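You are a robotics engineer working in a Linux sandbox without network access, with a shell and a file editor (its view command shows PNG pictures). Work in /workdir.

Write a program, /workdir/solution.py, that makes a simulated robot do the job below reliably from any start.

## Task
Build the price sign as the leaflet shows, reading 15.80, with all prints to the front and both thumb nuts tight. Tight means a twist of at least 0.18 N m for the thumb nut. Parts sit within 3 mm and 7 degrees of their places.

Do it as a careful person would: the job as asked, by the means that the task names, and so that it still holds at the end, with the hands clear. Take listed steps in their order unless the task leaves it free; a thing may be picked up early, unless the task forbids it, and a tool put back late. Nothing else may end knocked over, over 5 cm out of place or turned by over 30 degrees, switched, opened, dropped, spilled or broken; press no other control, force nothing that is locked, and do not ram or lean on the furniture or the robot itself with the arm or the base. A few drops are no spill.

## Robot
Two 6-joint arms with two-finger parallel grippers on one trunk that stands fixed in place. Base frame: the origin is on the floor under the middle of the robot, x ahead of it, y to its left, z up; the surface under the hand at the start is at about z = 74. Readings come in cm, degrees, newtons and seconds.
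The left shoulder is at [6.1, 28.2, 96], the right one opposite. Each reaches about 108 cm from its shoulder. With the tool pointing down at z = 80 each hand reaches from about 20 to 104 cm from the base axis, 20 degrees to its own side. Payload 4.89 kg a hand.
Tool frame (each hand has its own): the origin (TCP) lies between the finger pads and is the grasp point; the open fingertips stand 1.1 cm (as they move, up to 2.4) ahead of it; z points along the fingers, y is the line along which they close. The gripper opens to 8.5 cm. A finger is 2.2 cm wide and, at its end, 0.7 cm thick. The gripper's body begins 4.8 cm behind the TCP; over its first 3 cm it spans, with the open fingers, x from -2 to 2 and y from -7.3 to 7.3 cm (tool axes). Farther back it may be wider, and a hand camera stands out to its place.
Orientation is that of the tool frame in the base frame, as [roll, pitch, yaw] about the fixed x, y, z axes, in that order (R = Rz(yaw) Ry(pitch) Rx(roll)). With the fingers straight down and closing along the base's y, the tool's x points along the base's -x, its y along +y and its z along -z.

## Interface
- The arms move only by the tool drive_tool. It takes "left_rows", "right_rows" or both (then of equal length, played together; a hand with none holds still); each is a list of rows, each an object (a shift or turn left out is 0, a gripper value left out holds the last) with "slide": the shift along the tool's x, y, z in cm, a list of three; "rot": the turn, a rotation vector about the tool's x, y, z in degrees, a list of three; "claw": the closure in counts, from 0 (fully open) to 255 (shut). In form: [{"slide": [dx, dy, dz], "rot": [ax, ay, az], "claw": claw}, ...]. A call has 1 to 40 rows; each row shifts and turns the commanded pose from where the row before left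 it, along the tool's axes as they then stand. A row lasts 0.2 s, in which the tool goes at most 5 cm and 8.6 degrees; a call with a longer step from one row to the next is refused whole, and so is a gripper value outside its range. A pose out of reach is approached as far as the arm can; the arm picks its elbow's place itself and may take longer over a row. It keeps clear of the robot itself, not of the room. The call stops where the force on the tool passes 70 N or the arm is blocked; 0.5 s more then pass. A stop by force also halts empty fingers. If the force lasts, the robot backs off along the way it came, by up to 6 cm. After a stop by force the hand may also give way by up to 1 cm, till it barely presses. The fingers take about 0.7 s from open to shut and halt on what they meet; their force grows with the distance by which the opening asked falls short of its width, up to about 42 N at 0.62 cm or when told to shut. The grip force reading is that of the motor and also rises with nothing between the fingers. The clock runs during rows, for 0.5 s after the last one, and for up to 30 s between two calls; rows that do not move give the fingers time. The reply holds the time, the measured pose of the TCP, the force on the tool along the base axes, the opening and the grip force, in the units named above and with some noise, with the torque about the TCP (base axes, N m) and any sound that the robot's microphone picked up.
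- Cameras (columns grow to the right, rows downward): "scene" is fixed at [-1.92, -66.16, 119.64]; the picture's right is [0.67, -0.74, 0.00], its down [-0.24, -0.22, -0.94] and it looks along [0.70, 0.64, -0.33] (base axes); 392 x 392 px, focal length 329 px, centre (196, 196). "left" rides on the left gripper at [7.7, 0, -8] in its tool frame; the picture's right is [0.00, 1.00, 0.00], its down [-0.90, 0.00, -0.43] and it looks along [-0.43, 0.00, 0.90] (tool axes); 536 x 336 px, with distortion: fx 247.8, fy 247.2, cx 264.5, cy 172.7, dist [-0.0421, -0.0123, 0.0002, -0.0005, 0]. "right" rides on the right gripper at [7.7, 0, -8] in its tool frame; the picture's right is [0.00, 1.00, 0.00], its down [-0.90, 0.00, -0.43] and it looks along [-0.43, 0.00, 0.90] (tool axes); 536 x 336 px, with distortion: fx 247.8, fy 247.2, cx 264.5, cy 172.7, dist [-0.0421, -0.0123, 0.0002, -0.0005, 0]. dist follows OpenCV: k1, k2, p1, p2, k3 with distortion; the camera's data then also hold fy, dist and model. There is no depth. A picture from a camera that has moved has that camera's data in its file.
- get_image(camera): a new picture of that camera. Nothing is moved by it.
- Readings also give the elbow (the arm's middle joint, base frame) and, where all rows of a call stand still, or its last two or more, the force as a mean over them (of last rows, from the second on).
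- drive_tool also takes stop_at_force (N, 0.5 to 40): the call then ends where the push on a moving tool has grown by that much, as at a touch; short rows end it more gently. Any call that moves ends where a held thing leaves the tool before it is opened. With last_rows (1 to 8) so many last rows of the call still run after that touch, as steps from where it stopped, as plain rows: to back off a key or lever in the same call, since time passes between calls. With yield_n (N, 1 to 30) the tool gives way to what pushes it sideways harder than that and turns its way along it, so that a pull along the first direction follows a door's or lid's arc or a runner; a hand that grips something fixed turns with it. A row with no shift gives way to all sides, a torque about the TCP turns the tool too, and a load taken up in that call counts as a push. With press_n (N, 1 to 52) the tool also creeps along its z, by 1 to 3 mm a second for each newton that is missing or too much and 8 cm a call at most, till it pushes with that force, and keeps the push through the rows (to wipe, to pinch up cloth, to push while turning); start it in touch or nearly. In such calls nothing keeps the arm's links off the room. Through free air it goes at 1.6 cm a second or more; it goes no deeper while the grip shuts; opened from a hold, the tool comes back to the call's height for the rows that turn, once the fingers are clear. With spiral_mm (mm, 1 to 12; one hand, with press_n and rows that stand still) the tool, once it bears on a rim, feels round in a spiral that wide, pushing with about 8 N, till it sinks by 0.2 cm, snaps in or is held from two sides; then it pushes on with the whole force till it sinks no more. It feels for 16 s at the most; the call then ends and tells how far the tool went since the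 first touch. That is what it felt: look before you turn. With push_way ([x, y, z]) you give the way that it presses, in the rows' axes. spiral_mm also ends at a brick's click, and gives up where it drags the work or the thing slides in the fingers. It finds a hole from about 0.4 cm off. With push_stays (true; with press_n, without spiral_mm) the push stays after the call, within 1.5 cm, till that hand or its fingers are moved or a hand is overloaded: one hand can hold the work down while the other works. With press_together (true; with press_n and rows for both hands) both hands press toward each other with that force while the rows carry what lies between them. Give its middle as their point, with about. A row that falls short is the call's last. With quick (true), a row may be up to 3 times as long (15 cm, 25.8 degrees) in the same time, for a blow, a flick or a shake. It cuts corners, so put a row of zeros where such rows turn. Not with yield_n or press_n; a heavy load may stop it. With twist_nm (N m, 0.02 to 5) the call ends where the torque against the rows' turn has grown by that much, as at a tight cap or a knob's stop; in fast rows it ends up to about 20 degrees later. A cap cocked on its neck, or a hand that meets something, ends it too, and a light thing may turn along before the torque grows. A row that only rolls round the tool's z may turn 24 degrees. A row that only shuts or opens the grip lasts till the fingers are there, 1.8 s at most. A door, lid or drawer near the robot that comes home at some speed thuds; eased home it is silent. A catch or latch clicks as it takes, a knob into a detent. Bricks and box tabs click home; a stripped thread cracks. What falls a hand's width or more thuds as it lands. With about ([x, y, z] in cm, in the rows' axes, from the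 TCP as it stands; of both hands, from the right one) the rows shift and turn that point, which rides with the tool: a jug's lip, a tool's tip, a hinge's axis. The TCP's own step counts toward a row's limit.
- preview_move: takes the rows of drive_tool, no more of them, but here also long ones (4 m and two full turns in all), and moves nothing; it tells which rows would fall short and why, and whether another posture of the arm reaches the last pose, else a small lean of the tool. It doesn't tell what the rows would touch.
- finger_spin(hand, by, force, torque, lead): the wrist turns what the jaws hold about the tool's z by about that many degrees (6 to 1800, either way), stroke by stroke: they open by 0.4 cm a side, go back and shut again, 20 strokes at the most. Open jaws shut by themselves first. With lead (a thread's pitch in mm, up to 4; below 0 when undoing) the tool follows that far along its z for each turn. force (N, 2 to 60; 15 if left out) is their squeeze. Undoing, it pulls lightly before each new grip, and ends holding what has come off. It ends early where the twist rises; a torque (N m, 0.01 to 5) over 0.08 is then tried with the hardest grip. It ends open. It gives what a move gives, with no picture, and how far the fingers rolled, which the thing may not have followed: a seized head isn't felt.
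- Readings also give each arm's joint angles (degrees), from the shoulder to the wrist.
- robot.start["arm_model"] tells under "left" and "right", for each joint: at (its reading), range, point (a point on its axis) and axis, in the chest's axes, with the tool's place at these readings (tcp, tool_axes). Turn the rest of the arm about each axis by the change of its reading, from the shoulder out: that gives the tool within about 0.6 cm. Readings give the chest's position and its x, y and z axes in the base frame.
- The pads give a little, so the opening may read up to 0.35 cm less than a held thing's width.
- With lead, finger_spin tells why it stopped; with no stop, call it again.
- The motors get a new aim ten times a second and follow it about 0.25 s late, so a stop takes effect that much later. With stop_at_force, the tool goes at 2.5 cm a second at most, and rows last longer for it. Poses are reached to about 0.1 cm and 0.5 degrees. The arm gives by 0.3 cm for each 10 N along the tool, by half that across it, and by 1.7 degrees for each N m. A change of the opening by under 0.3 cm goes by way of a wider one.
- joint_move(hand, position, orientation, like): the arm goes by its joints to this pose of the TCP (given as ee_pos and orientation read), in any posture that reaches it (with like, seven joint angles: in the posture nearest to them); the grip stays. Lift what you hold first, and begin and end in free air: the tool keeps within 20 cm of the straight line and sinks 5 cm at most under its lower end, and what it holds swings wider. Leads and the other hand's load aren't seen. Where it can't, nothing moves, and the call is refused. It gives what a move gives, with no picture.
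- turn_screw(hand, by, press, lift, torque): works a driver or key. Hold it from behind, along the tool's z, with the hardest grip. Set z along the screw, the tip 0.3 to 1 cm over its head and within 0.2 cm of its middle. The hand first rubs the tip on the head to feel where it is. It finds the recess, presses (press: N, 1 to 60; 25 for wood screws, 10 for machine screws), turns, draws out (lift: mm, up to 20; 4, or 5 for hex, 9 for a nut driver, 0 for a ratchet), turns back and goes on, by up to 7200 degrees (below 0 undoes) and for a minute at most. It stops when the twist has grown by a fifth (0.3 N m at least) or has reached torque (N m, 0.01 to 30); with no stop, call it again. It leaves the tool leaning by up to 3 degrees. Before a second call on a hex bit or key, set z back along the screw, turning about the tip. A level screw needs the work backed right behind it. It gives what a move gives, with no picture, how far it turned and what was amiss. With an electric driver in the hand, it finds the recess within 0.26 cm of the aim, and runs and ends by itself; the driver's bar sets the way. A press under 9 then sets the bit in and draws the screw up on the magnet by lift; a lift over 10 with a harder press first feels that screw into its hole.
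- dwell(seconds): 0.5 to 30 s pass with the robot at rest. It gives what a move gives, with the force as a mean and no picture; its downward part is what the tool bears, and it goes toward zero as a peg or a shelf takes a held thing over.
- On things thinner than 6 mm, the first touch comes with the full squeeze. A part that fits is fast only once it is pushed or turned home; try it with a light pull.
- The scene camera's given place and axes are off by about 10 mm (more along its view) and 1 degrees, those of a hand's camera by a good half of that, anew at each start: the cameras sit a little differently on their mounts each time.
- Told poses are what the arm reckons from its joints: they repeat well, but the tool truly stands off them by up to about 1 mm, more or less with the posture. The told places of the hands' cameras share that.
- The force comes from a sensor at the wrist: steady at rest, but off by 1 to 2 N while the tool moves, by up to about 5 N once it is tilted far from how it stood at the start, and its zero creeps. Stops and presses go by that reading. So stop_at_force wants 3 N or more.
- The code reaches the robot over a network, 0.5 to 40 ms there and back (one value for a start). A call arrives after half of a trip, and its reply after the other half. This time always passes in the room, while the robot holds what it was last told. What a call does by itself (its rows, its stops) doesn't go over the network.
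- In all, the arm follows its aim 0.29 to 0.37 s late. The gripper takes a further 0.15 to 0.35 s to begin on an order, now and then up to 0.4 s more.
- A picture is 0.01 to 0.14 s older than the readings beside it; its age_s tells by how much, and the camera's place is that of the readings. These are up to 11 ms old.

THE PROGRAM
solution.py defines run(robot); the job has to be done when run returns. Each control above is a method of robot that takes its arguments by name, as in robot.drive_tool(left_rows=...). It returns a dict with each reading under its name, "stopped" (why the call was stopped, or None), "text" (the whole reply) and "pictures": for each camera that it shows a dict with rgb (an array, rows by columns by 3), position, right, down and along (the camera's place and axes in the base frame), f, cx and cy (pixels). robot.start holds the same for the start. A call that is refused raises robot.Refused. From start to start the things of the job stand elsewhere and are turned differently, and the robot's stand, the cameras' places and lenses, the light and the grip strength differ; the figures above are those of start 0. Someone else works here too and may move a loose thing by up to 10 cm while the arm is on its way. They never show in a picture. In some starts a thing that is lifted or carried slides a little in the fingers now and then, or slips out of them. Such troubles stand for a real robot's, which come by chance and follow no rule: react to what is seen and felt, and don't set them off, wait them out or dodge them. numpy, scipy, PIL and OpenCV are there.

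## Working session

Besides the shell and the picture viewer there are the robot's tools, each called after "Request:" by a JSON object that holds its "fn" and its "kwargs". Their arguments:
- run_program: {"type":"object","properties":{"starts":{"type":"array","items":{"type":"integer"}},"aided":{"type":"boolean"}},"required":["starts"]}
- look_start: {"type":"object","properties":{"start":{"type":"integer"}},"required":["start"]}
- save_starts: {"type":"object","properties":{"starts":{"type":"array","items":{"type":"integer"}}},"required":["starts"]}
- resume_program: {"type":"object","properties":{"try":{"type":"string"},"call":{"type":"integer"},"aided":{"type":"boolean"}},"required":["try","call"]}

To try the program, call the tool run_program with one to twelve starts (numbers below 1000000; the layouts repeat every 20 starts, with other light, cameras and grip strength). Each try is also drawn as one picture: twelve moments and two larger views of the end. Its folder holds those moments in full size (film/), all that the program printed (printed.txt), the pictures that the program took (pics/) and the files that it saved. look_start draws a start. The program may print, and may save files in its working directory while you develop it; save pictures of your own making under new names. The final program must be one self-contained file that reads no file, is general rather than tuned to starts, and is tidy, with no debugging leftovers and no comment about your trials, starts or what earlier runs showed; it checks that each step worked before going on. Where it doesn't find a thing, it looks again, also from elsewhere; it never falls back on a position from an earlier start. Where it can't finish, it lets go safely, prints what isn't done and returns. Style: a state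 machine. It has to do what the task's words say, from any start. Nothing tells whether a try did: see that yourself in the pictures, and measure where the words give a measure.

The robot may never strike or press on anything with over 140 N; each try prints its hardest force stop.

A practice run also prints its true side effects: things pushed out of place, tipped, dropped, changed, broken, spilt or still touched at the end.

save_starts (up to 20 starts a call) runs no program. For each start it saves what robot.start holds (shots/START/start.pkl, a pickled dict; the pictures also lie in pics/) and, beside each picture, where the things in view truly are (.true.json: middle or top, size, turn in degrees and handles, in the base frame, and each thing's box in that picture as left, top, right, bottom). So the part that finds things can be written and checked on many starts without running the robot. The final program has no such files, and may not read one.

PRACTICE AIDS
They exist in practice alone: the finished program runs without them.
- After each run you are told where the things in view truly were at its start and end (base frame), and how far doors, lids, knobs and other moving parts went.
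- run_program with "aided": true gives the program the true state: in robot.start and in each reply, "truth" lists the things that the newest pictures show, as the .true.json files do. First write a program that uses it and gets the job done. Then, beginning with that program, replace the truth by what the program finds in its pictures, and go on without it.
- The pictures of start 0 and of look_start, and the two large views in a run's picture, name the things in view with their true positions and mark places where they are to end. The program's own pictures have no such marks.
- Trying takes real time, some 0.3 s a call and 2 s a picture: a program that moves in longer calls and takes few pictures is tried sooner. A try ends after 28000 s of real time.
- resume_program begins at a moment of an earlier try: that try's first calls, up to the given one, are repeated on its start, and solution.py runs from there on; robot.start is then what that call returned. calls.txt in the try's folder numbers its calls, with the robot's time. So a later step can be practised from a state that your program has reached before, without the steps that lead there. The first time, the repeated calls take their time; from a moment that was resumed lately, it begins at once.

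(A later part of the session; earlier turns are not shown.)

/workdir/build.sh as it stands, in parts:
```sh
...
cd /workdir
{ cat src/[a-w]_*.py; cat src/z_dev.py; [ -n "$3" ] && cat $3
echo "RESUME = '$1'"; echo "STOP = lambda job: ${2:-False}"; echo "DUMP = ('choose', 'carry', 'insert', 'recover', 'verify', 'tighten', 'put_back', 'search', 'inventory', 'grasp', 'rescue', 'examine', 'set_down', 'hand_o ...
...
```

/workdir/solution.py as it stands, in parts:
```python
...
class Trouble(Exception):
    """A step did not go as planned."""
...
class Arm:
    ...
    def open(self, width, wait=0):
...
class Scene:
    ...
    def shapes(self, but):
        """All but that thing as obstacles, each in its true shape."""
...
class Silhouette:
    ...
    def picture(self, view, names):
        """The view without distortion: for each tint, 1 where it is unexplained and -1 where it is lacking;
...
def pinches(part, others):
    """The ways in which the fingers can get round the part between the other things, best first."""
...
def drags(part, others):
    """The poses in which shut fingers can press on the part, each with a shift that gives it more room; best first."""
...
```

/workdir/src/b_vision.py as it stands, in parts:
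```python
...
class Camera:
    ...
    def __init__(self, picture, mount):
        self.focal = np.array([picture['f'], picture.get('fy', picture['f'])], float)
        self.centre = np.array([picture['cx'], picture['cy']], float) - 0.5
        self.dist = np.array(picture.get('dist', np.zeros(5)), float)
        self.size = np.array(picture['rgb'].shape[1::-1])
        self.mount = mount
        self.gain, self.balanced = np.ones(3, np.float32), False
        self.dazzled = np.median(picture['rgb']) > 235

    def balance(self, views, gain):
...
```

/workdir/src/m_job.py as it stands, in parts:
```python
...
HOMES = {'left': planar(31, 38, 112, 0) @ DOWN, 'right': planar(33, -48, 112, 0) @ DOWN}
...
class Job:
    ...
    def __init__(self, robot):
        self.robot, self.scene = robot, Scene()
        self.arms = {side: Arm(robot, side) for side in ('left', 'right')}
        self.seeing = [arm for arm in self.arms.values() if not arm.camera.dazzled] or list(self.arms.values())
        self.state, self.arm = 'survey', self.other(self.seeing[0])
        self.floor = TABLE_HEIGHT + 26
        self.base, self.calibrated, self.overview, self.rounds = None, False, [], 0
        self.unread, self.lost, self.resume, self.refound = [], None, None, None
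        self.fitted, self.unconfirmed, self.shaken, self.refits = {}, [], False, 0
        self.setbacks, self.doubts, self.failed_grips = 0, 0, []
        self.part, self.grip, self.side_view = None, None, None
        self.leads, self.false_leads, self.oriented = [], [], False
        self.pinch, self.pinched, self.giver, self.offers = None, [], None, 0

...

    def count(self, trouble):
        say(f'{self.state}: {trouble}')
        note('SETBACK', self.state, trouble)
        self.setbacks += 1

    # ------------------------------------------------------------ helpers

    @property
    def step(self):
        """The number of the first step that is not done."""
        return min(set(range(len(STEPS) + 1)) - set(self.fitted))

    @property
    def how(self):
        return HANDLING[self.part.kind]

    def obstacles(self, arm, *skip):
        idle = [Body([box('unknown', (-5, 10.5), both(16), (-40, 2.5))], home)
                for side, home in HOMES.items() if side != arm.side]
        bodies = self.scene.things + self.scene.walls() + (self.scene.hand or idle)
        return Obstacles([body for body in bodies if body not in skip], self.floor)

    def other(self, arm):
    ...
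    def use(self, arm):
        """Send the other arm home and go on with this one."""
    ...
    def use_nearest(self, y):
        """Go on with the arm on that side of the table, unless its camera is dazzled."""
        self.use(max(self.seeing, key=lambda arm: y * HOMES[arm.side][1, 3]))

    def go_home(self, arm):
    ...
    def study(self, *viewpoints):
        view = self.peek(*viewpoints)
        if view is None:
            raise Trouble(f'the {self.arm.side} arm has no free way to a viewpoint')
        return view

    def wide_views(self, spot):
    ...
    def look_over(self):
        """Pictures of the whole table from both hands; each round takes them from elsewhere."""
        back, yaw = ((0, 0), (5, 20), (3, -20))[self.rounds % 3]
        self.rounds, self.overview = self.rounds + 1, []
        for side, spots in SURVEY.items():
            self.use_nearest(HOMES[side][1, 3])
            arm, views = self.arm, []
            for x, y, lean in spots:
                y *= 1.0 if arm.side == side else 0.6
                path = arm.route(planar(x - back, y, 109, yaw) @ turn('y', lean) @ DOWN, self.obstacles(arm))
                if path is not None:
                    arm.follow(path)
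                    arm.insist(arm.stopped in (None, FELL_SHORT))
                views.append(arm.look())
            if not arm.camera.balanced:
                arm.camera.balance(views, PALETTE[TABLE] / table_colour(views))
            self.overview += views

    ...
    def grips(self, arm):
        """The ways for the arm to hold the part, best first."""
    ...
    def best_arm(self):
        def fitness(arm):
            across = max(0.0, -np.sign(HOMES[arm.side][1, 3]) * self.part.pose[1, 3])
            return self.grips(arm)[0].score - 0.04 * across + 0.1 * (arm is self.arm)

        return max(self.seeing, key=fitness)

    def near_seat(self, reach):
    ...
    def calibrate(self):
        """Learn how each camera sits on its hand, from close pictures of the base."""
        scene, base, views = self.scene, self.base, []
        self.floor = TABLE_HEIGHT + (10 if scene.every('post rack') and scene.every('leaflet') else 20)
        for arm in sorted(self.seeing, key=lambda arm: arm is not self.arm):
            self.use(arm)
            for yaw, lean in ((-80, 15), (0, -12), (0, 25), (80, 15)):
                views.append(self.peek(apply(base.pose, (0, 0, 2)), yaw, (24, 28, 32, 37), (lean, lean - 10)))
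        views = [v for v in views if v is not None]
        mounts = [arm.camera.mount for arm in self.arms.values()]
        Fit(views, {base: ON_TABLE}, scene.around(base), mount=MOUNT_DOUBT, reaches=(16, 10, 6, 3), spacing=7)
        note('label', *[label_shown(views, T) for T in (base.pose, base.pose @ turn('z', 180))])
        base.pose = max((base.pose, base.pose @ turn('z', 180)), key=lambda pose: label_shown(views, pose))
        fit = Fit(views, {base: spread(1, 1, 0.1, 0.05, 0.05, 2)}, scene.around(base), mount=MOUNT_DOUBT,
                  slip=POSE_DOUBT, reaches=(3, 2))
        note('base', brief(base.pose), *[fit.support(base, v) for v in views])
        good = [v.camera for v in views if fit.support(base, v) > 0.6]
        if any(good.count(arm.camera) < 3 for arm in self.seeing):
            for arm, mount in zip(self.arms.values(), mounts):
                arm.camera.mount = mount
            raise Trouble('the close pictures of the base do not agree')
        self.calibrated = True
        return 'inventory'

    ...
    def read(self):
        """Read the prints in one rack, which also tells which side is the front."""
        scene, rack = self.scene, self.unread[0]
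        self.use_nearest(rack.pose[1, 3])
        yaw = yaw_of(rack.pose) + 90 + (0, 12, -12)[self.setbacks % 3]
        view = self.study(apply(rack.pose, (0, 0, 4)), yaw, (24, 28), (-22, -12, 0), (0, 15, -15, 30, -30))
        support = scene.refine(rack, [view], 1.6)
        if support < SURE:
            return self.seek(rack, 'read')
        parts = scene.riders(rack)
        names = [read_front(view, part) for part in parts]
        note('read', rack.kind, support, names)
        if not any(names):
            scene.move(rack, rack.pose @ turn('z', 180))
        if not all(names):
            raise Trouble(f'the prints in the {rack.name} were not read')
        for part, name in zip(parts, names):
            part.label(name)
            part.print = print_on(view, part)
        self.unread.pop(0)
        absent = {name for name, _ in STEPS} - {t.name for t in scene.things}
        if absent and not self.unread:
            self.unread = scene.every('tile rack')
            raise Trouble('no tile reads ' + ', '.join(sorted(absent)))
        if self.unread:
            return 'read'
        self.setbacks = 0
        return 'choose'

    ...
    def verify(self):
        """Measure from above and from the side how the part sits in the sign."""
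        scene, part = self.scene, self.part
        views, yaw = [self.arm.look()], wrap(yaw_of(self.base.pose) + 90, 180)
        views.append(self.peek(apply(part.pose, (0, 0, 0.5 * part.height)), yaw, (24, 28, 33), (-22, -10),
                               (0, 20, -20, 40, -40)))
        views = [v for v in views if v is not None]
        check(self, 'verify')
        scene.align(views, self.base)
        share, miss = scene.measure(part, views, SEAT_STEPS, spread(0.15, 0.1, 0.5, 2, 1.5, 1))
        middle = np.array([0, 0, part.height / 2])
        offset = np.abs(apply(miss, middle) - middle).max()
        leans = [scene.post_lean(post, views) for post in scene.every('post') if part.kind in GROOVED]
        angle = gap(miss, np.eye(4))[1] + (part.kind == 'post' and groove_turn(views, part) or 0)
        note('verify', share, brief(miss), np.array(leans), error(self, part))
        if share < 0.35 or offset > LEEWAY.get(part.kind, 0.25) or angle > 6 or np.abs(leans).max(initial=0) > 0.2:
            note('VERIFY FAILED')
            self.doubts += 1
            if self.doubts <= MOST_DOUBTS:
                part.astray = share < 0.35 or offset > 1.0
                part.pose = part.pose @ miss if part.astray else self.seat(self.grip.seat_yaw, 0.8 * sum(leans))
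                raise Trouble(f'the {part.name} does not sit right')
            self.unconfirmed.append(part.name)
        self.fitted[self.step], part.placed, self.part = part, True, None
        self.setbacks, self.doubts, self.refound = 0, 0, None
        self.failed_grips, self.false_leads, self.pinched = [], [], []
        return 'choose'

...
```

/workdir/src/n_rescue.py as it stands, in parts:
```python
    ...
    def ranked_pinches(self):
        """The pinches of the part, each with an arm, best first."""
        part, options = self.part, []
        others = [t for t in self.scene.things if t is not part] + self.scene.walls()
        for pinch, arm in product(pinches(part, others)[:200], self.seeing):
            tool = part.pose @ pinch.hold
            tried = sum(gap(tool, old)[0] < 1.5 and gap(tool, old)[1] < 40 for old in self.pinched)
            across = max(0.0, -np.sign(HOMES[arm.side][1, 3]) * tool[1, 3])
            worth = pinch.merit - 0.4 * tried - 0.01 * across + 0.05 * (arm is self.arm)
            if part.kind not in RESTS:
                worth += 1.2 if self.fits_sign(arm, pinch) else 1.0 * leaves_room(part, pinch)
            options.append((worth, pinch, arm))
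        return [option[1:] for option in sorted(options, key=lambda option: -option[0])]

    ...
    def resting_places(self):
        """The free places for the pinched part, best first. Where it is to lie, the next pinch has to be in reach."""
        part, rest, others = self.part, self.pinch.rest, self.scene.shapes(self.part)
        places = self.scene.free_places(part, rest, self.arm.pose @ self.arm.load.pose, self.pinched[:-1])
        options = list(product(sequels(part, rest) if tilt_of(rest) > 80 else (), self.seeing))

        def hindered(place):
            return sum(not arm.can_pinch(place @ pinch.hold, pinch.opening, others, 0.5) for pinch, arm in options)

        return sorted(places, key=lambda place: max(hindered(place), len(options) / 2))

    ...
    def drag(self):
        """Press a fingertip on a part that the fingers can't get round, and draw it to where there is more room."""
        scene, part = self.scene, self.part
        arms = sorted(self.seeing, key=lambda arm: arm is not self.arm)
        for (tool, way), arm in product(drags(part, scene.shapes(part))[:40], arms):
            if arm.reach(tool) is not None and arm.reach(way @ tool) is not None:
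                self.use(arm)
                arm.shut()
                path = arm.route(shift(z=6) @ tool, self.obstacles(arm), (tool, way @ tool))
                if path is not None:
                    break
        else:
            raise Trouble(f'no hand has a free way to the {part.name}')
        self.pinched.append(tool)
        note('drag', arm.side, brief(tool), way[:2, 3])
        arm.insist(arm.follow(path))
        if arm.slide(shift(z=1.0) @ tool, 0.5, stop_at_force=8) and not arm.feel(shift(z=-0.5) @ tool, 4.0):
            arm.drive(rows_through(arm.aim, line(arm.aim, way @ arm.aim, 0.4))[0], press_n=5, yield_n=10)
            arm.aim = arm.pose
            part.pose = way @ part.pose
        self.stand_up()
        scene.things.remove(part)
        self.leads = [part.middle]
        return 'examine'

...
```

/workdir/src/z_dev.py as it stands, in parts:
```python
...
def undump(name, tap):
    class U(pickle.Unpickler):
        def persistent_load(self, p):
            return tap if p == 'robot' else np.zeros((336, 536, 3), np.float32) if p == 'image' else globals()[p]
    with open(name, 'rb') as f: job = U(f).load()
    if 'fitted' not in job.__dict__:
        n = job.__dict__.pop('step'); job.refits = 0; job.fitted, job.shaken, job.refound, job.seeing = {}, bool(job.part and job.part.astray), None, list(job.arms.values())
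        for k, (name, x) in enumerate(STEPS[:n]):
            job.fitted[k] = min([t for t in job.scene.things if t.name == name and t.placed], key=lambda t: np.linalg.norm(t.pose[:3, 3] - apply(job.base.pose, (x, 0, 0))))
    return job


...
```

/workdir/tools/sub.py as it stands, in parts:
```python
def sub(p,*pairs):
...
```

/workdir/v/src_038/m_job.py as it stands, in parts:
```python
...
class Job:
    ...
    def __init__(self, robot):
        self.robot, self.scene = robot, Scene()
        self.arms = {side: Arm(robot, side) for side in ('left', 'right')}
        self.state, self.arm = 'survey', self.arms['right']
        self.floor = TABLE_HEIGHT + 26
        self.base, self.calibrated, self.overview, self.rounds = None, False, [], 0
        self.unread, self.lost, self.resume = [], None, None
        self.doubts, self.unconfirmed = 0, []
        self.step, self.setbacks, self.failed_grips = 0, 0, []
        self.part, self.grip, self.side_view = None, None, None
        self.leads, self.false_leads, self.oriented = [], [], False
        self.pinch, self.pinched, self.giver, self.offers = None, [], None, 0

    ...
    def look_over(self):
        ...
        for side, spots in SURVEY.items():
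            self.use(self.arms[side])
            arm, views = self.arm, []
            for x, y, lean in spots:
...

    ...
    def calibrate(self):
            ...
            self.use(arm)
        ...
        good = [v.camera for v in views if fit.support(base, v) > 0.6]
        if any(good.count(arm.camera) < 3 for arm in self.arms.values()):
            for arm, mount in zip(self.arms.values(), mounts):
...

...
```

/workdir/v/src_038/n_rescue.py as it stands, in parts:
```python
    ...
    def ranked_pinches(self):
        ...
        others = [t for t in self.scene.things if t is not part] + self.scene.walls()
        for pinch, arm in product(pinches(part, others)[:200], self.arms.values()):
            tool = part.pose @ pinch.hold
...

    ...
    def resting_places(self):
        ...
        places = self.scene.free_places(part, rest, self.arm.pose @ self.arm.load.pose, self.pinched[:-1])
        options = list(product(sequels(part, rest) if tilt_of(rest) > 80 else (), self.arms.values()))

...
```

```bash
cd /workdir; for d in runs/*_start226; do echo $d; ls $d | head -20; ls $d/pics | head -30; cat $d/printed.txt | head -40; done; cat tools/n.sh
```

```text
runs/038_start226
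calls.txt
film
film.png
log.pkl
notes.txt
pics
printed.txt
solution.py
state_carry_145.pkl
state_carry_172.pkl
state_carry_243.pkl
state_carry_271.pkl
state_choose_130.pkl
state_choose_158.pkl
state_choose_257.pkl
state_choose_318.pkl
state_choose_378.pkl
state_choose_440.pkl
state_choose_499.pkl
state_choose_561.pkl
000_left.json
000_left.png
000_right.json
000_right.png
000_scene.json
000_scene.png
001_left.json
001_left.png
002_right.json
002_right.png
008_left.json
008_left.png
011_left.json
011_left.png
015_left.json
015_left.png
021_right.json
021_right.png
024_right.json
024_right.png
028_right.json
028_right.png
032_right.json
032_right.png
036_right.json
036_right.png
039_right.json
039_right.png
042_right.json
042_right.png
inventory: not found: leaflet, post rack
inventory: not found: nut, nut
inventory: not found: post rack
HEARD 174 carry 5 ['heard: thud']
DROP 174 5
TRACED 192 5 at [52.4 25.9 74.1] tilt 90 True err [-0.08 -0.1   0.29] tilt 90
TRACED 233 5 at [47.2 15.1 77.1] tilt 0 True err [-0.02 -0.04  0.42] tilt 0
EVENT 243 grasp 5 lifted: bar  err 4.87 -3.73 0.00 yaw -0.8 tilt 0 [74.0, 75.4] open 0.93
EVENT 243 grasp 5 lifted: 5 held err 0.03 0.04 0.33 yaw -1.0 tilt 0 [76.9, 83.9] open 0.93
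HEARD 273 carry . ['heard: thud']
DROP 273 .
TRACED 307 . at [61.1  9.1 78.8] tilt 0 False err [-0.48 -0.38  0.33] tilt 0
rescue: the fingers did not close on the .
examine: the . was not found
examine: the . was not found
TRACED 480 . at [60.5 -4.6 75.1] tilt 92 False err [0.72 8.96 1.34] tilt 90
examine: the . was not found
examine: the . was not found
examine: the . was not found
TRACED 663 . at [66.9  1.1 74.8] tilt 84 False err [-5.67  3.28  1.62] tilt 90
drag: no hand has a free way to the .
TRACED 705 . at [66.4  3.5 75.5] tilt 91 False err [-5.24  0.87  0.89] tilt 90
rescue: the fingers did not close on the .
TRACED 754 . at [66.5  3.5 75.4] tilt 91 False err [-5.28  0.86  1.03] tilt 90
rescue: the fingers did not close on the .
TRACED 804 . at [66.4  3.5 75.6] tilt 90 False err [-5.21  0.87  0.84] tilt 90
rescue: the fingers did not close on the .
TRACED 853 . at [66.4  3.5 75.5] tilt 90 False err [-5.24  0.86  0.91] tilt 90
rescue: the fingers did not close on the .
TRACED 902 . at [66.5  3.5 75.4] tilt 91 False err [-5.27  0.86  1.01] tilt 90
rescue: the fingers did not close on the .
TRACED 951 . at [66.5  3.5 75.4] tilt 91 False err [-5.26  0.86  0.97] tilt 90
rescue: the fingers did not close on the .
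Not done; still to be fitted: ., 8, 0, unit, post, post, bar, board, rail, nut, nut, star
step 2 calls 962 pictures 238 real 1151 own 318 clock 1461.9
runs/047_start226
calls.txt
film
film.png
log.pkl
notes.txt
pics
printed.txt
solution.py
state_carry_109.pkl
state_carry_135.pkl
state_carry_186.pkl
state_carry_218.pkl
state_carry_245.pkl
state_carry_277.pkl
state_carry_307.pkl
state_carry_57.pkl
state_carry_83.pkl
state_choose_122.pkl
state_choose_173.pkl
state_choose_202.pkl
000_left.json
000_left.png
000_right.json
000_right.png
000_scene.json
000_scene.png
001_left.json
001_left.png
002_right.json
002_right.png
008_left.json
008_left.png
011_left.json
011_left.png
015_left.json
015_left.png
018_left.json
018_left.png
019_left.json
019_left.png
023_left.json
023_left.png
027_left.json
027_left.png
030_left.json
030_left.png
034_left.json
034_left.png
037_left.json
037_left.png
DAZZLED right
find: the left arm has no free way to a viewpoint
find: the left arm has no free way to a viewpoint
find: the left arm has no free way to a viewpoint
find: the left arm has no free way to a viewpoint
find: the left arm has no free way to a viewpoint
find: the left arm has no free way to a viewpoint
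find: the left arm has no free way to a viewpoint
find: the left arm has no free way to a viewpoint
find: the left arm has no free way to a viewpoint
find: the left arm has no free way to a viewpoint
find: the left arm has no free way to a viewpoint
find: the left arm has no free way to a viewpoint
find: the left arm has no free way to a viewpoint
Not done; still to be fitted: board, rail, nut, nut, star
step 9 calls 393 pictures 81 real 441 own 25 clock 590.5
#!/bin/bash
# n.sh run-dir-prefix from-call to-call : notes without the noise
awk -v a=${2:-0} -v b=${3:-99999} '/^\[/{c=substr($1,2)+0} c>=a && c<=b' /workdir/runs/$1*/notes.txt | grep -v "every row\|^    trace\|^    confirm\|^    misfits" | cut -c1-${4:-170}
```

```bash
cd /workdir; cp -r src v/src_047; python - <<'EOF'
exec(open('/workdir/tools/sub.py').read())
sub('src/b_vision.py', "        self.dazzled = np.median(picture['rgb']) > 235\n", "")
sub('src/m_job.py',
"""        self.seeing = [arm for arm in self.arms.values() if not arm.camera.dazzled] or list(self.arms.values())
        self.state, self.arm = 'survey', self.other(self.seeing[0])
""", """        self.state, self.arm = 'survey', self.arms['right']
""")
sub('src/m_job.py', """        self.setbacks, self.doubts, self.failed_grips = 0, 0, []
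""", """        self.setbacks, self.doubts, self.failed_grips, self.barred = 0, 0, [], []
""")
sub('src/m_job.py', '''        """Go on with the arm on that side of the table, unless its camera is dazzled."""
        self.use(max(self.seeing, key=lambda arm: y * HOMES[arm.side][1, 3]))
''', '''        """Go on with the arm on that side of the table, unless its way has been barred more often."""
        self.use(max(self.arms.values(), key=lambda arm: (-self.barred.count(arm), y * HOMES[arm.side][1, 3])))
''')
sub('src/m_job.py', """        if view is None:
            raise Trouble(f'the {self.arm.side} arm has no free way to a viewpoint')
""", """        if view is None:
            self.barred.append(self.arm)
            raise Trouble(f'the {self.arm.side} arm has no free way to a viewpoint')
""")
sub('src/m_job.py', """            self.use_nearest(HOMES[side][1, 3])
""", """            self.use(self.arms[side])
""")
sub('src/m_job.py', """                y *= 1.0 if arm.side == side else 0.6
""", "")
sub('src/m_job.py', """            return self.grips(arm)[0].score - 0.04 * across + 0.1 * (arm is self.arm)

        return max(self.seeing, key=fitness)
""", """            return self.grips(arm)[0].score - 0.04 * across + 0.1 * (arm is self.arm) - self.barred.count(arm)

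        return max(self.arms.values(), key=fitness)
""")
sub('src/m_job.py', "for arm in sorted(self.seeing, key=lambda arm: arm is not self.arm):", "for arm in self.both_arms:")
sub('src/m_job.py', "< 3 for arm in self.seeing):", "< 3 for arm in self.arms.values()):")
sub('src/m_job.py', """        self.unread.pop(0)
""", """        self.unread, self.barred = self.unread[1:], []
""")
sub('src/m_job.py', """        self.failed_grips, self.false_leads, self.pinched = [], [], []
""", """        self.failed_grips, self.barred, self.false_leads, self.pinched = [], [], [], []
""")
sub('src/m_job.py', """    def obstacles(self, arm, *skip):
""", """    @property
    def both_arms(self):
        return self.arm, self.other(self.arm)

    def obstacles(self, arm, *skip):
""")
sub('src/n_rescue.py', "product(pinches(part, others)[:200], self.seeing)", "product(pinches(part, others)[:200], self.arms.values())")
sub('src/n_rescue.py', "else (), self.seeing))", "else (), self.arms.values()))")
sub('src/n_rescue.py', """        arms = sorted(self.seeing, key=lambda arm: arm is not self.arm)
        for (tool, way), arm in product(drags(part, scene.shapes(part))[:40], arms):
""", """        for (tool, way), arm in product(drags(part, scene.shapes(part))[:40], self.both_arms):
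""")
sub('src/z_dev.py', "job.fitted, job.shaken, job.refound, job.seeing = {}, bool(job.part and job.part.astray), None, list(job.arms.values())", "job.fitted, job.shaken, job.refound = {}, bool(job.part and job.part.astray), None")
sub('src/z_dev.py', "    return job\n", "    job.__dict__.setdefault('barred', [])\n    return job\n")
EOF
grep -n "seeing\|dazzl" src/*; ./build.sh; python tools/lint2.py solution.py; python tools/mont.py /tmp/m.png 1 2 runs/038_start226/pics/000_left.png runs/038_start226/pics/000_right.png runs/038_start226/pics/024_right.png runs/038_start226/pics/036_right.png
```

```text
unused top os
unused top true_pose
unused attr told
unused local persistent_id in dump 2711
unused local persistent_load in undump 2720
long 2023
long 2057
long 2101
long 2487
long 2702
long 2705
long 2706
long 2715
long 2726
long 2728
long 2737
long 2747
long 2749
long 2757
long 2768
long 2791
long 2795
long 2801
long 2825
long 2829
long 2832
```

View /tmp/m.png

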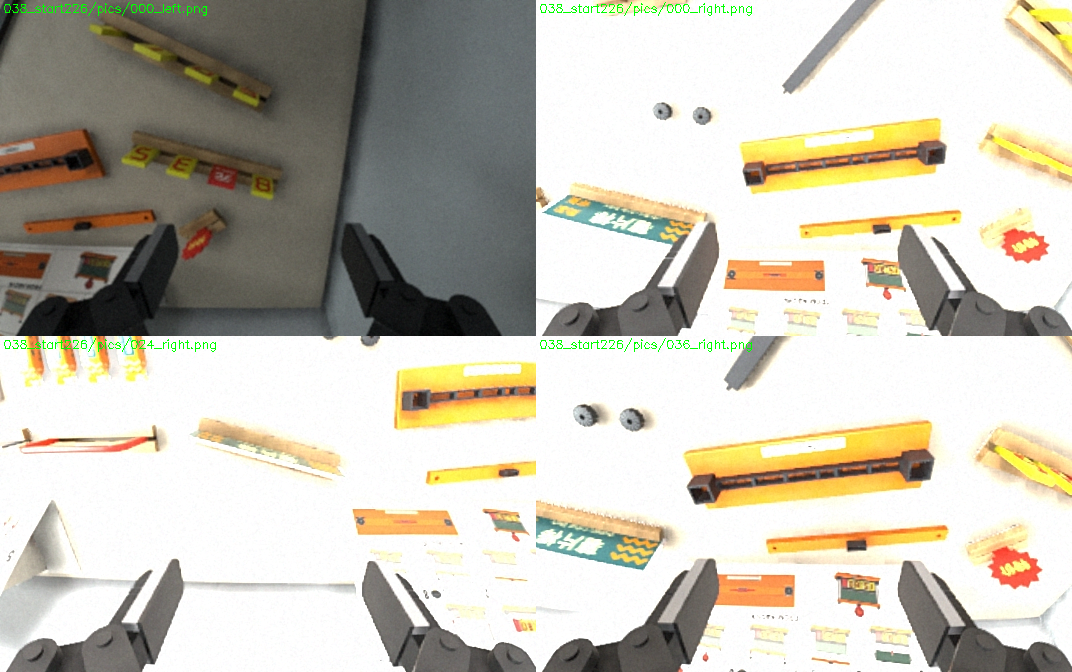

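Request:
{"fn": "run_program", "kwargs": {"starts": [226,230,231,232,233,234], "aided": true}}

```text
start 226: the program ran to its end; ended at 137 s after 114 calls; force stops 0; side effects: none; picture: runs/048_start226/film.png
truly, at the start (base frame, cm): sign base middle [63.0, 4.1, 76.2], turned -82.0 degrees; number one tile middle [44.9, 34.4, 78.3], turned -115.0 degrees; number five tile middle [59.7, 29.5, 78.3], turned -106.0 degrees; decimal point tile middle [42.1, 28.5, 78.3], turned -115.0 degrees; number eight tile middle [65.2, 48.5, 78.3], turned -106.0 degrees; number zero tile middle [47.7, 40.4, 78.3], turned -115.0 degrees; unit tile middle [63.4, 42.2, 78.3], turned -106.0 degrees; grooved post middle [39.2, -19.5, 84.0], turned -84.0 degrees; grooved post middle [39.9, -26.5, 84.0], turned 96.0 degrees; middle bar middle [43.8, 3.9, 74.7], turned 138.0 degrees; name board middle [73.2, -31.0, 78.4], turned -105.0 degrees; top rail middle [76.1, 12.4, 75.3], turned -83.0 degrees; offer star middle [76.7, 36.5, 79.2], turned -57.0 degrees; thumb nut middle [55.8, -22.5, 74.8], turned 48.0 degrees; thumb nut middle [56.5, -16.7, 74.8], turned -71.0 degrees; number six tile middle [50.5, 46.4, 78.3], turned -115.0 degrees
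truly, at the end (base frame, cm): sign base middle [63.0, 4.1, 76.2], turned -82.0 degrees; number one tile middle [44.9, 34.4, 78.3], turned -115.0 degrees; number five tile middle [59.7, 29.5, 78.3], turned -106.0 degrees; decimal point tile middle [42.1, 28.5, 78.3], turned -115.0 degrees; number eight tile middle [65.2, 48.5, 78.3], turned -106.0 degrees; number zero tile middle [47.7, 40.4, 78.3], turned -115.0 degrees; unit tile middle [63.4, 42.2, 78.3], turned -106.0 degrees; grooved post middle [39.2, -19.5, 84.0], turned -84.0 degrees; grooved post middle [39.9, -26.5, 84.0], turned 96.0 degrees; middle bar middle [43.8, 3.9, 74.7], turned 138.0 degrees; name board middle [73.2, -31.0, 78.4], turned -105.0 degrees; top rail middle [76.1, 12.4, 75.3], turned -83.0 degrees; offer star middle [76.7, 36.5, 79.2], turned -57.0 degrees; thumb nut middle [55.8, -22.5, 74.8], turned 48.0 degrees; thumb nut middle [56.5, -16.7, 74.8], turned -71.0 degrees; leaflet middle [92.4, 3.5, 87.3], turned -90.0 degrees
inventory: not found: leaflet, post rack
inventory: not found: nut
inventory: not found: post rack
EVENT 114 inventory  inventory: bar  err -50.53 -25.55 0.00 yaw -35.9 tilt 0 [74.0, 75.4] open 8.53
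inventory: not found: post rack
survey: the right arm has no free way to [ 33. -48. 112.]
survey: the right arm has no free way to [ 33. -48. 112.]
survey: the right arm has no free way to [ 33. -48. 112.]
survey: the right arm has no free way to [ 33. -48. 112.]
survey: the right arm has no free way to [ 33. -48. 112.]
survey: the right arm has no free way to [ 33. -48. 112.]
survey: the right arm has no free way to [ 33. -48. 112.]
survey: the right arm has no free way to [ 33. -48. 112.]
survey: the right arm has no free way to [ 33. -48. 112.]
finish: the right arm has no free way to [ 33. -48. 112.]
Not done; still to be fitted: 1, 5, ., 8, 0, unit, post, post, bar, board, rail, nut, nut, star
step 0 calls 114 pictures 34 real 146 own 39 clock 136.9

start 230: the program ran to its end; ended at 1215 s after 607 calls; force stops 0; side effects: none; picture: runs/048_start230/film.png
truly, at the start (base frame, cm): sign base middle [64.0, -1.5, 76.2], turned -90.0 degrees; number one tile middle [45.7, 28.7, 78.3], turned -62.0 degrees; number five tile middle [61.7, 21.6, 78.3], turned -92.0 degrees; decimal point tile middle [48.8, 22.9, 78.3], turned -62.0 degrees; number eight tile middle [62.3, 41.4, 78.3], turned -92.0 degrees; number zero tile middle [42.6, 34.5, 78.3], turned -62.0 degrees; unit tile middle [62.2, 34.8, 78.3], turned -92.0 degrees; grooved post middle [51.1, -40.0, 84.0], turned -51.0 degrees; grooved post middle [55.5, -45.5, 84.0], turned 129.0 degrees; middle bar middle [49.1, 2.5, 74.7], turned 77.0 degrees; name board middle [75.3, -32.9, 78.4], turned -109.0 degrees; top rail middle [77.2, 4.0, 75.3], turned -102.0 degrees; offer star middle [81.1, 29.6, 79.2], turned -102.0 degrees; thumb nut middle [51.0, -30.8, 74.8], turned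 173.0 degrees; thumb nut middle [55.7, -22.7, 74.8], turned 12.0 degrees; number six tile middle [39.5, 40.4, 78.3], turned -62.0 degrees
truly, at the end (base frame, cm): sign base middle [64.0, -1.5, 76.2], turned -90.0 degrees; number one tile middle [64.0, 8.4, 79.1], turned -90.0 degrees; number five tile middle [64.0, 4.3, 79.1], turned -91.0 degrees; decimal point tile middle [64.0, 1.1, 79.1], turned -90.0 degrees; number eight tile middle [63.9, -2.1, 79.1], turned -90.0 degrees; number zero tile middle [63.9, -6.2, 79.1], turned -90.0 degrees; unit tile middle [64.0, -10.7, 79.1], turned -90.0 degrees; grooved post middle [64.0, 11.8, 84.8], turned -92.0 degrees; grooved post middle [64.0, -14.8, 84.8], turned 88.0 degrees; middle bar middle [64.0, -1.5, 83.5], turned 90.0 degrees; name board middle [64.0, -1.4, 87.8], turned -90.0 degrees; top rail middle [64.0, -1.4, 92.9], turned -90.0 degrees; offer star middle [63.8, -1.4, 97.2], turned -90.0 degrees; thumb nut middle [64.0, -14.8, 93.6], turned -139.0 degrees; thumb nut middle [64.0, 11.8, 93.6], turned 59.0 degrees; number six tile middle [39.5, 40.4, 78.3], turned -62.0 degrees
The sign is built, and both nuts are tight.
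step 14 calls 607 pictures 120 real 1087 own 25 clock 1215.3

start 231: the program ran to its end; ended at 1169 s after 588 calls; force stops 0; side effects: none; picture: runs/048_start231/film.png
truly, at the start (base frame, cm): sign base middle [71.0, -3.0, 76.2], turned -88.0 degrees; number one tile middle [57.8, 28.3, 78.3], turned -80.0 degrees; number five tile middle [68.4, 23.4, 78.3], turned -84.0 degrees; decimal point tile middle [58.9, 21.8, 78.3], turned -80.0 degrees; number eight tile middle [66.2, 43.1, 78.3], turned -84.0 degrees; number zero tile middle [56.7, 34.8, 78.3], turned -80.0 degrees; unit tile middle [67.0, 36.5, 78.3], turned -84.0 degrees; grooved post middle [60.2, -36.4, 84.0], turned -67.0 degrees; grooved post middle [62.9, -42.8, 84.0], turned 113.0 degrees; middle bar middle [46.1, -1.1, 74.7], turned 36.0 degrees; name board middle [75.1, -36.3, 78.4], turned -78.0 degrees; top rail middle [80.0, 0.3, 75.3], turned -91.0 degrees; offer star middle [86.9, 20.7, 79.2], turned -78.0 degrees; thumb nut middle [60.1, -14.5, 74.8], turned -113.0 degrees; thumb nut middle [61.4, -27.1, 74.8], turned 170.0 degrees; number six tile middle [55.5, 41.3, 78.3], turned -80.0 degrees
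truly, at the end (base frame, cm): sign base middle [71.0, -3.0, 76.2], turned -88.0 degrees; number one tile middle [70.7, 6.9, 79.1], turned -89.0 degrees; number five tile middle [70.8, 2.7, 79.1], turned -89.0 degrees; decimal point tile middle [70.9, -0.5, 79.1], turned -89.0 degrees; number eight tile middle [71.0, -3.7, 79.1], turned -88.0 degrees; number zero tile middle [71.1, -7.7, 79.1], turned -88.0 degrees; unit tile middle [71.2, -12.3, 79.1], turned -88.0 degrees; grooved post middle [70.6, 10.3, 84.8], turned -90.0 degrees; grooved post middle [71.3, -16.3, 84.8], turned 89.0 degrees; middle bar middle [71.0, -3.0, 83.5], turned 92.0 degrees; name board middle [71.0, -3.0, 87.8], turned -88.0 degrees; top rail middle [71.0, -2.9, 92.9], turned -88.0 degrees; offer star middle [71.0, -3.0, 97.2], turned -88.0 degrees; thumb nut middle [70.6, 10.3, 93.6], turned -67.0 degrees; thumb nut middle [71.3, -16.3, 93.6], turned -146.0 degrees; number six tile middle [55.5, 41.3, 78.3], turned -80.0 degrees
EVENT 388 carry board carried: board held err 0.11 -0.00 -0.32 yaw 0.0 tilt 0 [97.4, 104.7] open 0.41
The sign is built, and both nuts are tight.
step 14 calls 588 pictures 118 real 1035 own 21 clock 1168.7

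start 232: the program ran to its end; ended at 1260 s after 675 calls; force stops 0; side effects: none; picture: runs/048_start232/film.png
truly, at the start (base frame, cm): sign base middle [48.4, 0.6, 76.2], turned -85.0 degrees; number one tile middle [48.1, 31.2, 78.3], turned -76.0 degrees; number five tile middle [62.0, 14.1, 78.3], turned -95.0 degrees; decimal point tile middle [49.7, 24.8, 78.3], turned -76.0 degrees; number eight tile middle [63.8, 33.8, 78.3], turned -95.0 degrees; number zero tile middle [46.5, 37.6, 78.3], turned -76.0 degrees; unit tile middle [63.3, 27.3, 78.3], turned -95.0 degrees; grooved post middle [44.8, -34.5, 84.0], turned -127.0 degrees; grooved post middle [40.6, -40.2, 84.0], turned 53.0 degrees; middle bar middle [79.5, 0.3, 74.7], turned -85.0 degrees; name board middle [61.3, -22.1, 78.4], turned -85.0 degrees; top rail middle [74.3, -4.0, 75.3], turned 90.0 degrees; offer star middle [76.4, 20.2, 79.2], turned -103.0 degrees; thumb nut middle [36.5, -16.0, 74.8], turned -41.0 degrees; thumb nut middle [48.4, -25.3, 74.8], turned 136.0 degrees; number six tile middle [44.9, 44.0, 78.3], turned -76.0 degrees
truly, at the end (base frame, cm): sign base middle [48.4, 0.6, 76.2], turned -85.0 degrees; number one tile middle [47.6, 10.4, 79.1], turned -85.0 degrees; number five tile middle [47.9, 6.3, 79.1], turned -86.0 degrees; decimal point tile middle [48.1, 3.2, 79.1], turned -85.0 degrees; number eight tile middle [48.4, 0.0, 79.1], turned -85.0 degrees; number zero tile middle [48.8, -4.1, 79.1], turned -85.0 degrees; unit tile middle [49.1, -8.6, 79.1], turned -85.0 degrees; grooved post middle [47.3, 13.8, 84.8], turned -88.0 degrees; grooved post middle [49.5, -12.6, 84.8], turned 93.0 degrees; middle bar middle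 [48.4, 0.6, 83.5], turned -85.0 degrees; name board middle [48.4, 0.7, 87.8], turned -85.0 degrees; top rail middle [48.5, 0.7, 92.9], turned 95.0 degrees; offer star middle [48.5, 0.7, 97.2], turned -85.0 degrees; thumb nut middle [47.3, 13.8, 93.6], turned 25.0 degrees; thumb nut middle [49.5, -12.6, 93.6], turned -159.0 degrees; number six tile middle [44.9, 44.0, 78.3], turned -76.0 degrees
inventory: not found: tile rack
EVENT 250 insert unit inserted: unit held err -0.07 0.00 -0.34 yaw 0.4 tilt 0 [75.6, 82.6] open 0.8
HEARD 333 carry bar ['heard: thud']
carry: the part slipped out of the fingers
TRACED 348 bar at [79.7  0.3 74.6] tilt 0 True err [-0.14  0.07  0.06] tilt 0
TRACED 377 bar at [ 77.2 -35.9  74.6] tilt 0 True err [-0.14 -0.01  0.06] tilt 0
EVENT 650 carry star carried: star held err -0.15 0.08 -1.30 yaw 0.3 tilt 1 [96.6, 105.5] open 0.41
The sign is built, and both nuts are tight.
step 14 calls 675 pictures 135 real 1135 own 37 clock 1260.4

start 233: the program ran to its end; ended at 1178 s after 596 calls; force stops 0; side effects: none; picture: runs/048_start233/film.png
truly, at the start (base frame, cm): sign base middle [64.7, -3.9, 76.2], turned -97.0 degrees; number one tile middle [49.2, 30.3, 78.3], turned -81.0 degrees; number five tile middle [64.2, 23.9, 78.3], turned -109.0 degrees; decimal point tile middle [50.2, 23.7, 78.3], turned -81.0 degrees; number eight tile middle [70.6, 42.6, 78.3], turned -109.0 degrees; number zero tile middle [48.1, 36.8, 78.3], turned -81.0 degrees; unit tile middle [68.5, 36.4, 78.3], turned -109.0 degrees; grooved post middle [67.6, -38.7, 84.0], turned -107.0 degrees; grooved post middle [65.5, -45.4, 84.0], turned 73.0 degrees; middle bar middle [43.7, -0.5, 74.7], turned 48.0 degrees; name board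 middle [78.7, -33.4, 78.4], turned -106.0 degrees; top rail middle [78.3, -1.1, 75.3], turned 72.0 degrees; offer star middle [82.5, 26.1, 79.2], turned -91.0 degrees; thumb nut middle [48.5, -28.6, 74.8], turned -117.0 degrees; thumb nut middle [54.5, -13.7, 74.8], turned -97.0 degrees; number six tile middle [47.1, 43.3, 78.3], turned -81.0 degrees
truly, at the end (base frame, cm): sign base middle [64.7, -3.9, 76.2], turned -97.0 degrees; number one tile middle [65.8, 5.9, 79.1], turned -97.0 degrees; number five tile middle [65.4, 1.9, 79.1], turned -98.0 degrees; decimal point tile middle [65.0, -1.3, 79.1], turned -97.0 degrees; number eight tile middle [64.6, -4.5, 79.1], turned -97.0 degrees; number zero tile middle [64.2, -8.5, 79.1], turned -97.0 degrees; unit tile middle [63.6, -13.1, 79.1], turned -97.0 degrees; grooved post middle [66.3, 9.3, 84.8], turned -98.0 degrees; grooved post middle [63.1, -17.0, 84.8], turned 81.0 degrees; middle bar middle [64.7, -3.8, 83.5], turned 83.0 degrees; name board middle [64.7, -3.8, 87.8], turned -97.0 degrees; top rail middle [64.7, -3.8, 92.9], turned 83.0 degrees; offer star middle [64.7, -3.8, 97.2], turned -97.0 degrees; thumb nut middle [63.1, -17.0, 93.6], turned -63.0 degrees; thumb nut middle [66.3, 9.3, 93.6], turned -52.0 degrees; number six tile middle [47.1, 43.3, 78.3], turned -81.0 degrees
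EVENT 313 carry bar carried: bar held err -0.03 -0.00 -0.26 yaw -0.5 tilt 0 [97.5, 98.9] open 1.79
The sign is built, and both nuts are tight.
step 14 calls 596 pictures 119 real 1064 own 26 clock 1177.9

start 234: the program ran to its end; ended at 1264 s after 645 calls; force stops 0; side effects: none; picture: runs/048_start234/film.png
truly, at the start (base frame, cm): sign base middle [66.6, -0.2, 76.2], turned -90.0 degrees; number one tile middle [58.2, 28.8, 78.3], turned -85.0 degrees; number five tile middle [67.8, 25.7, 78.3], turned -87.0 degrees; decimal point tile middle [58.8, 22.2, 78.3], turned -85.0 degrees; number eight tile middle [66.7, 45.5, 78.3], turned -87.0 degrees; number zero tile middle [57.6, 35.4, 78.3], turned -85.0 degrees; unit tile middle [67.1, 38.9, 78.3], turned -87.0 degrees; grooved post middle [56.5, -37.2, 84.0], turned -103.0 degrees; grooved post middle [54.9, -44.0, 84.0], turned 77.0 degrees; middle bar middle [52.3, -6.0, 74.7], turned -121.0 degrees; name board middle [78.9, -31.7, 78.4], turned -82.0 degrees; top rail middle [78.4, -2.3, 75.3], turned -91.0 degrees; offer star middle [77.5, 29.2, 79.2], turned -102.0 degrees; thumb nut middle [37.7, -17.6, 74.8], turned 50.0 degrees; thumb nut middle [69.2, -25.1, 74.8], turned 116.0 degrees; number six tile middle [57.1, 41.9, 78.3], turned -85.0 degrees
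truly, at the end (base frame, cm): sign base middle [66.6, -0.2, 76.2], turned -90.0 degrees; number one tile middle [66.5, 9.6, 79.1], turned -90.0 degrees; number five tile middle [66.5, 5.5, 79.1], turned -90.0 degrees; decimal point tile middle [66.5, 2.4, 79.1], turned -90.0 degrees; number eight tile middle [66.5, -0.8, 79.1], turned -90.0 degrees; number zero tile middle [66.6, -5.0, 79.1], turned -90.0 degrees; unit tile middle [66.6, -9.5, 79.1], turned -89.0 degrees; grooved post middle [66.5, 13.1, 84.8], turned -92.0 degrees; grooved post middle [66.6, -13.5, 84.8], turned 88.0 degrees; middle bar middle [66.6, -0.2, 83.5], turned 90.0 degrees; name board middle [66.6, -0.1, 87.8], turned -90.0 degrees; top rail middle [66.7, -0.1, 92.9], turned -90.0 degrees; offer star middle [66.5, -0.1, 97.2], turned -90.0 degrees; thumb nut middle [66.6, -13.5, 93.6], turned 64.0 degrees; thumb nut middle [66.5, 13.1, 93.6], turned 171.0 degrees; number six tile middle [57.1, 41.9, 78.3], turned -85.0 degrees
grasp: the fingers did not close on the bar
find: the bar is not where it was
The sign is built, and both nuts are tight.
step 14 calls 645 pictures 126 real 1090 own 23 clock 1263.6
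```

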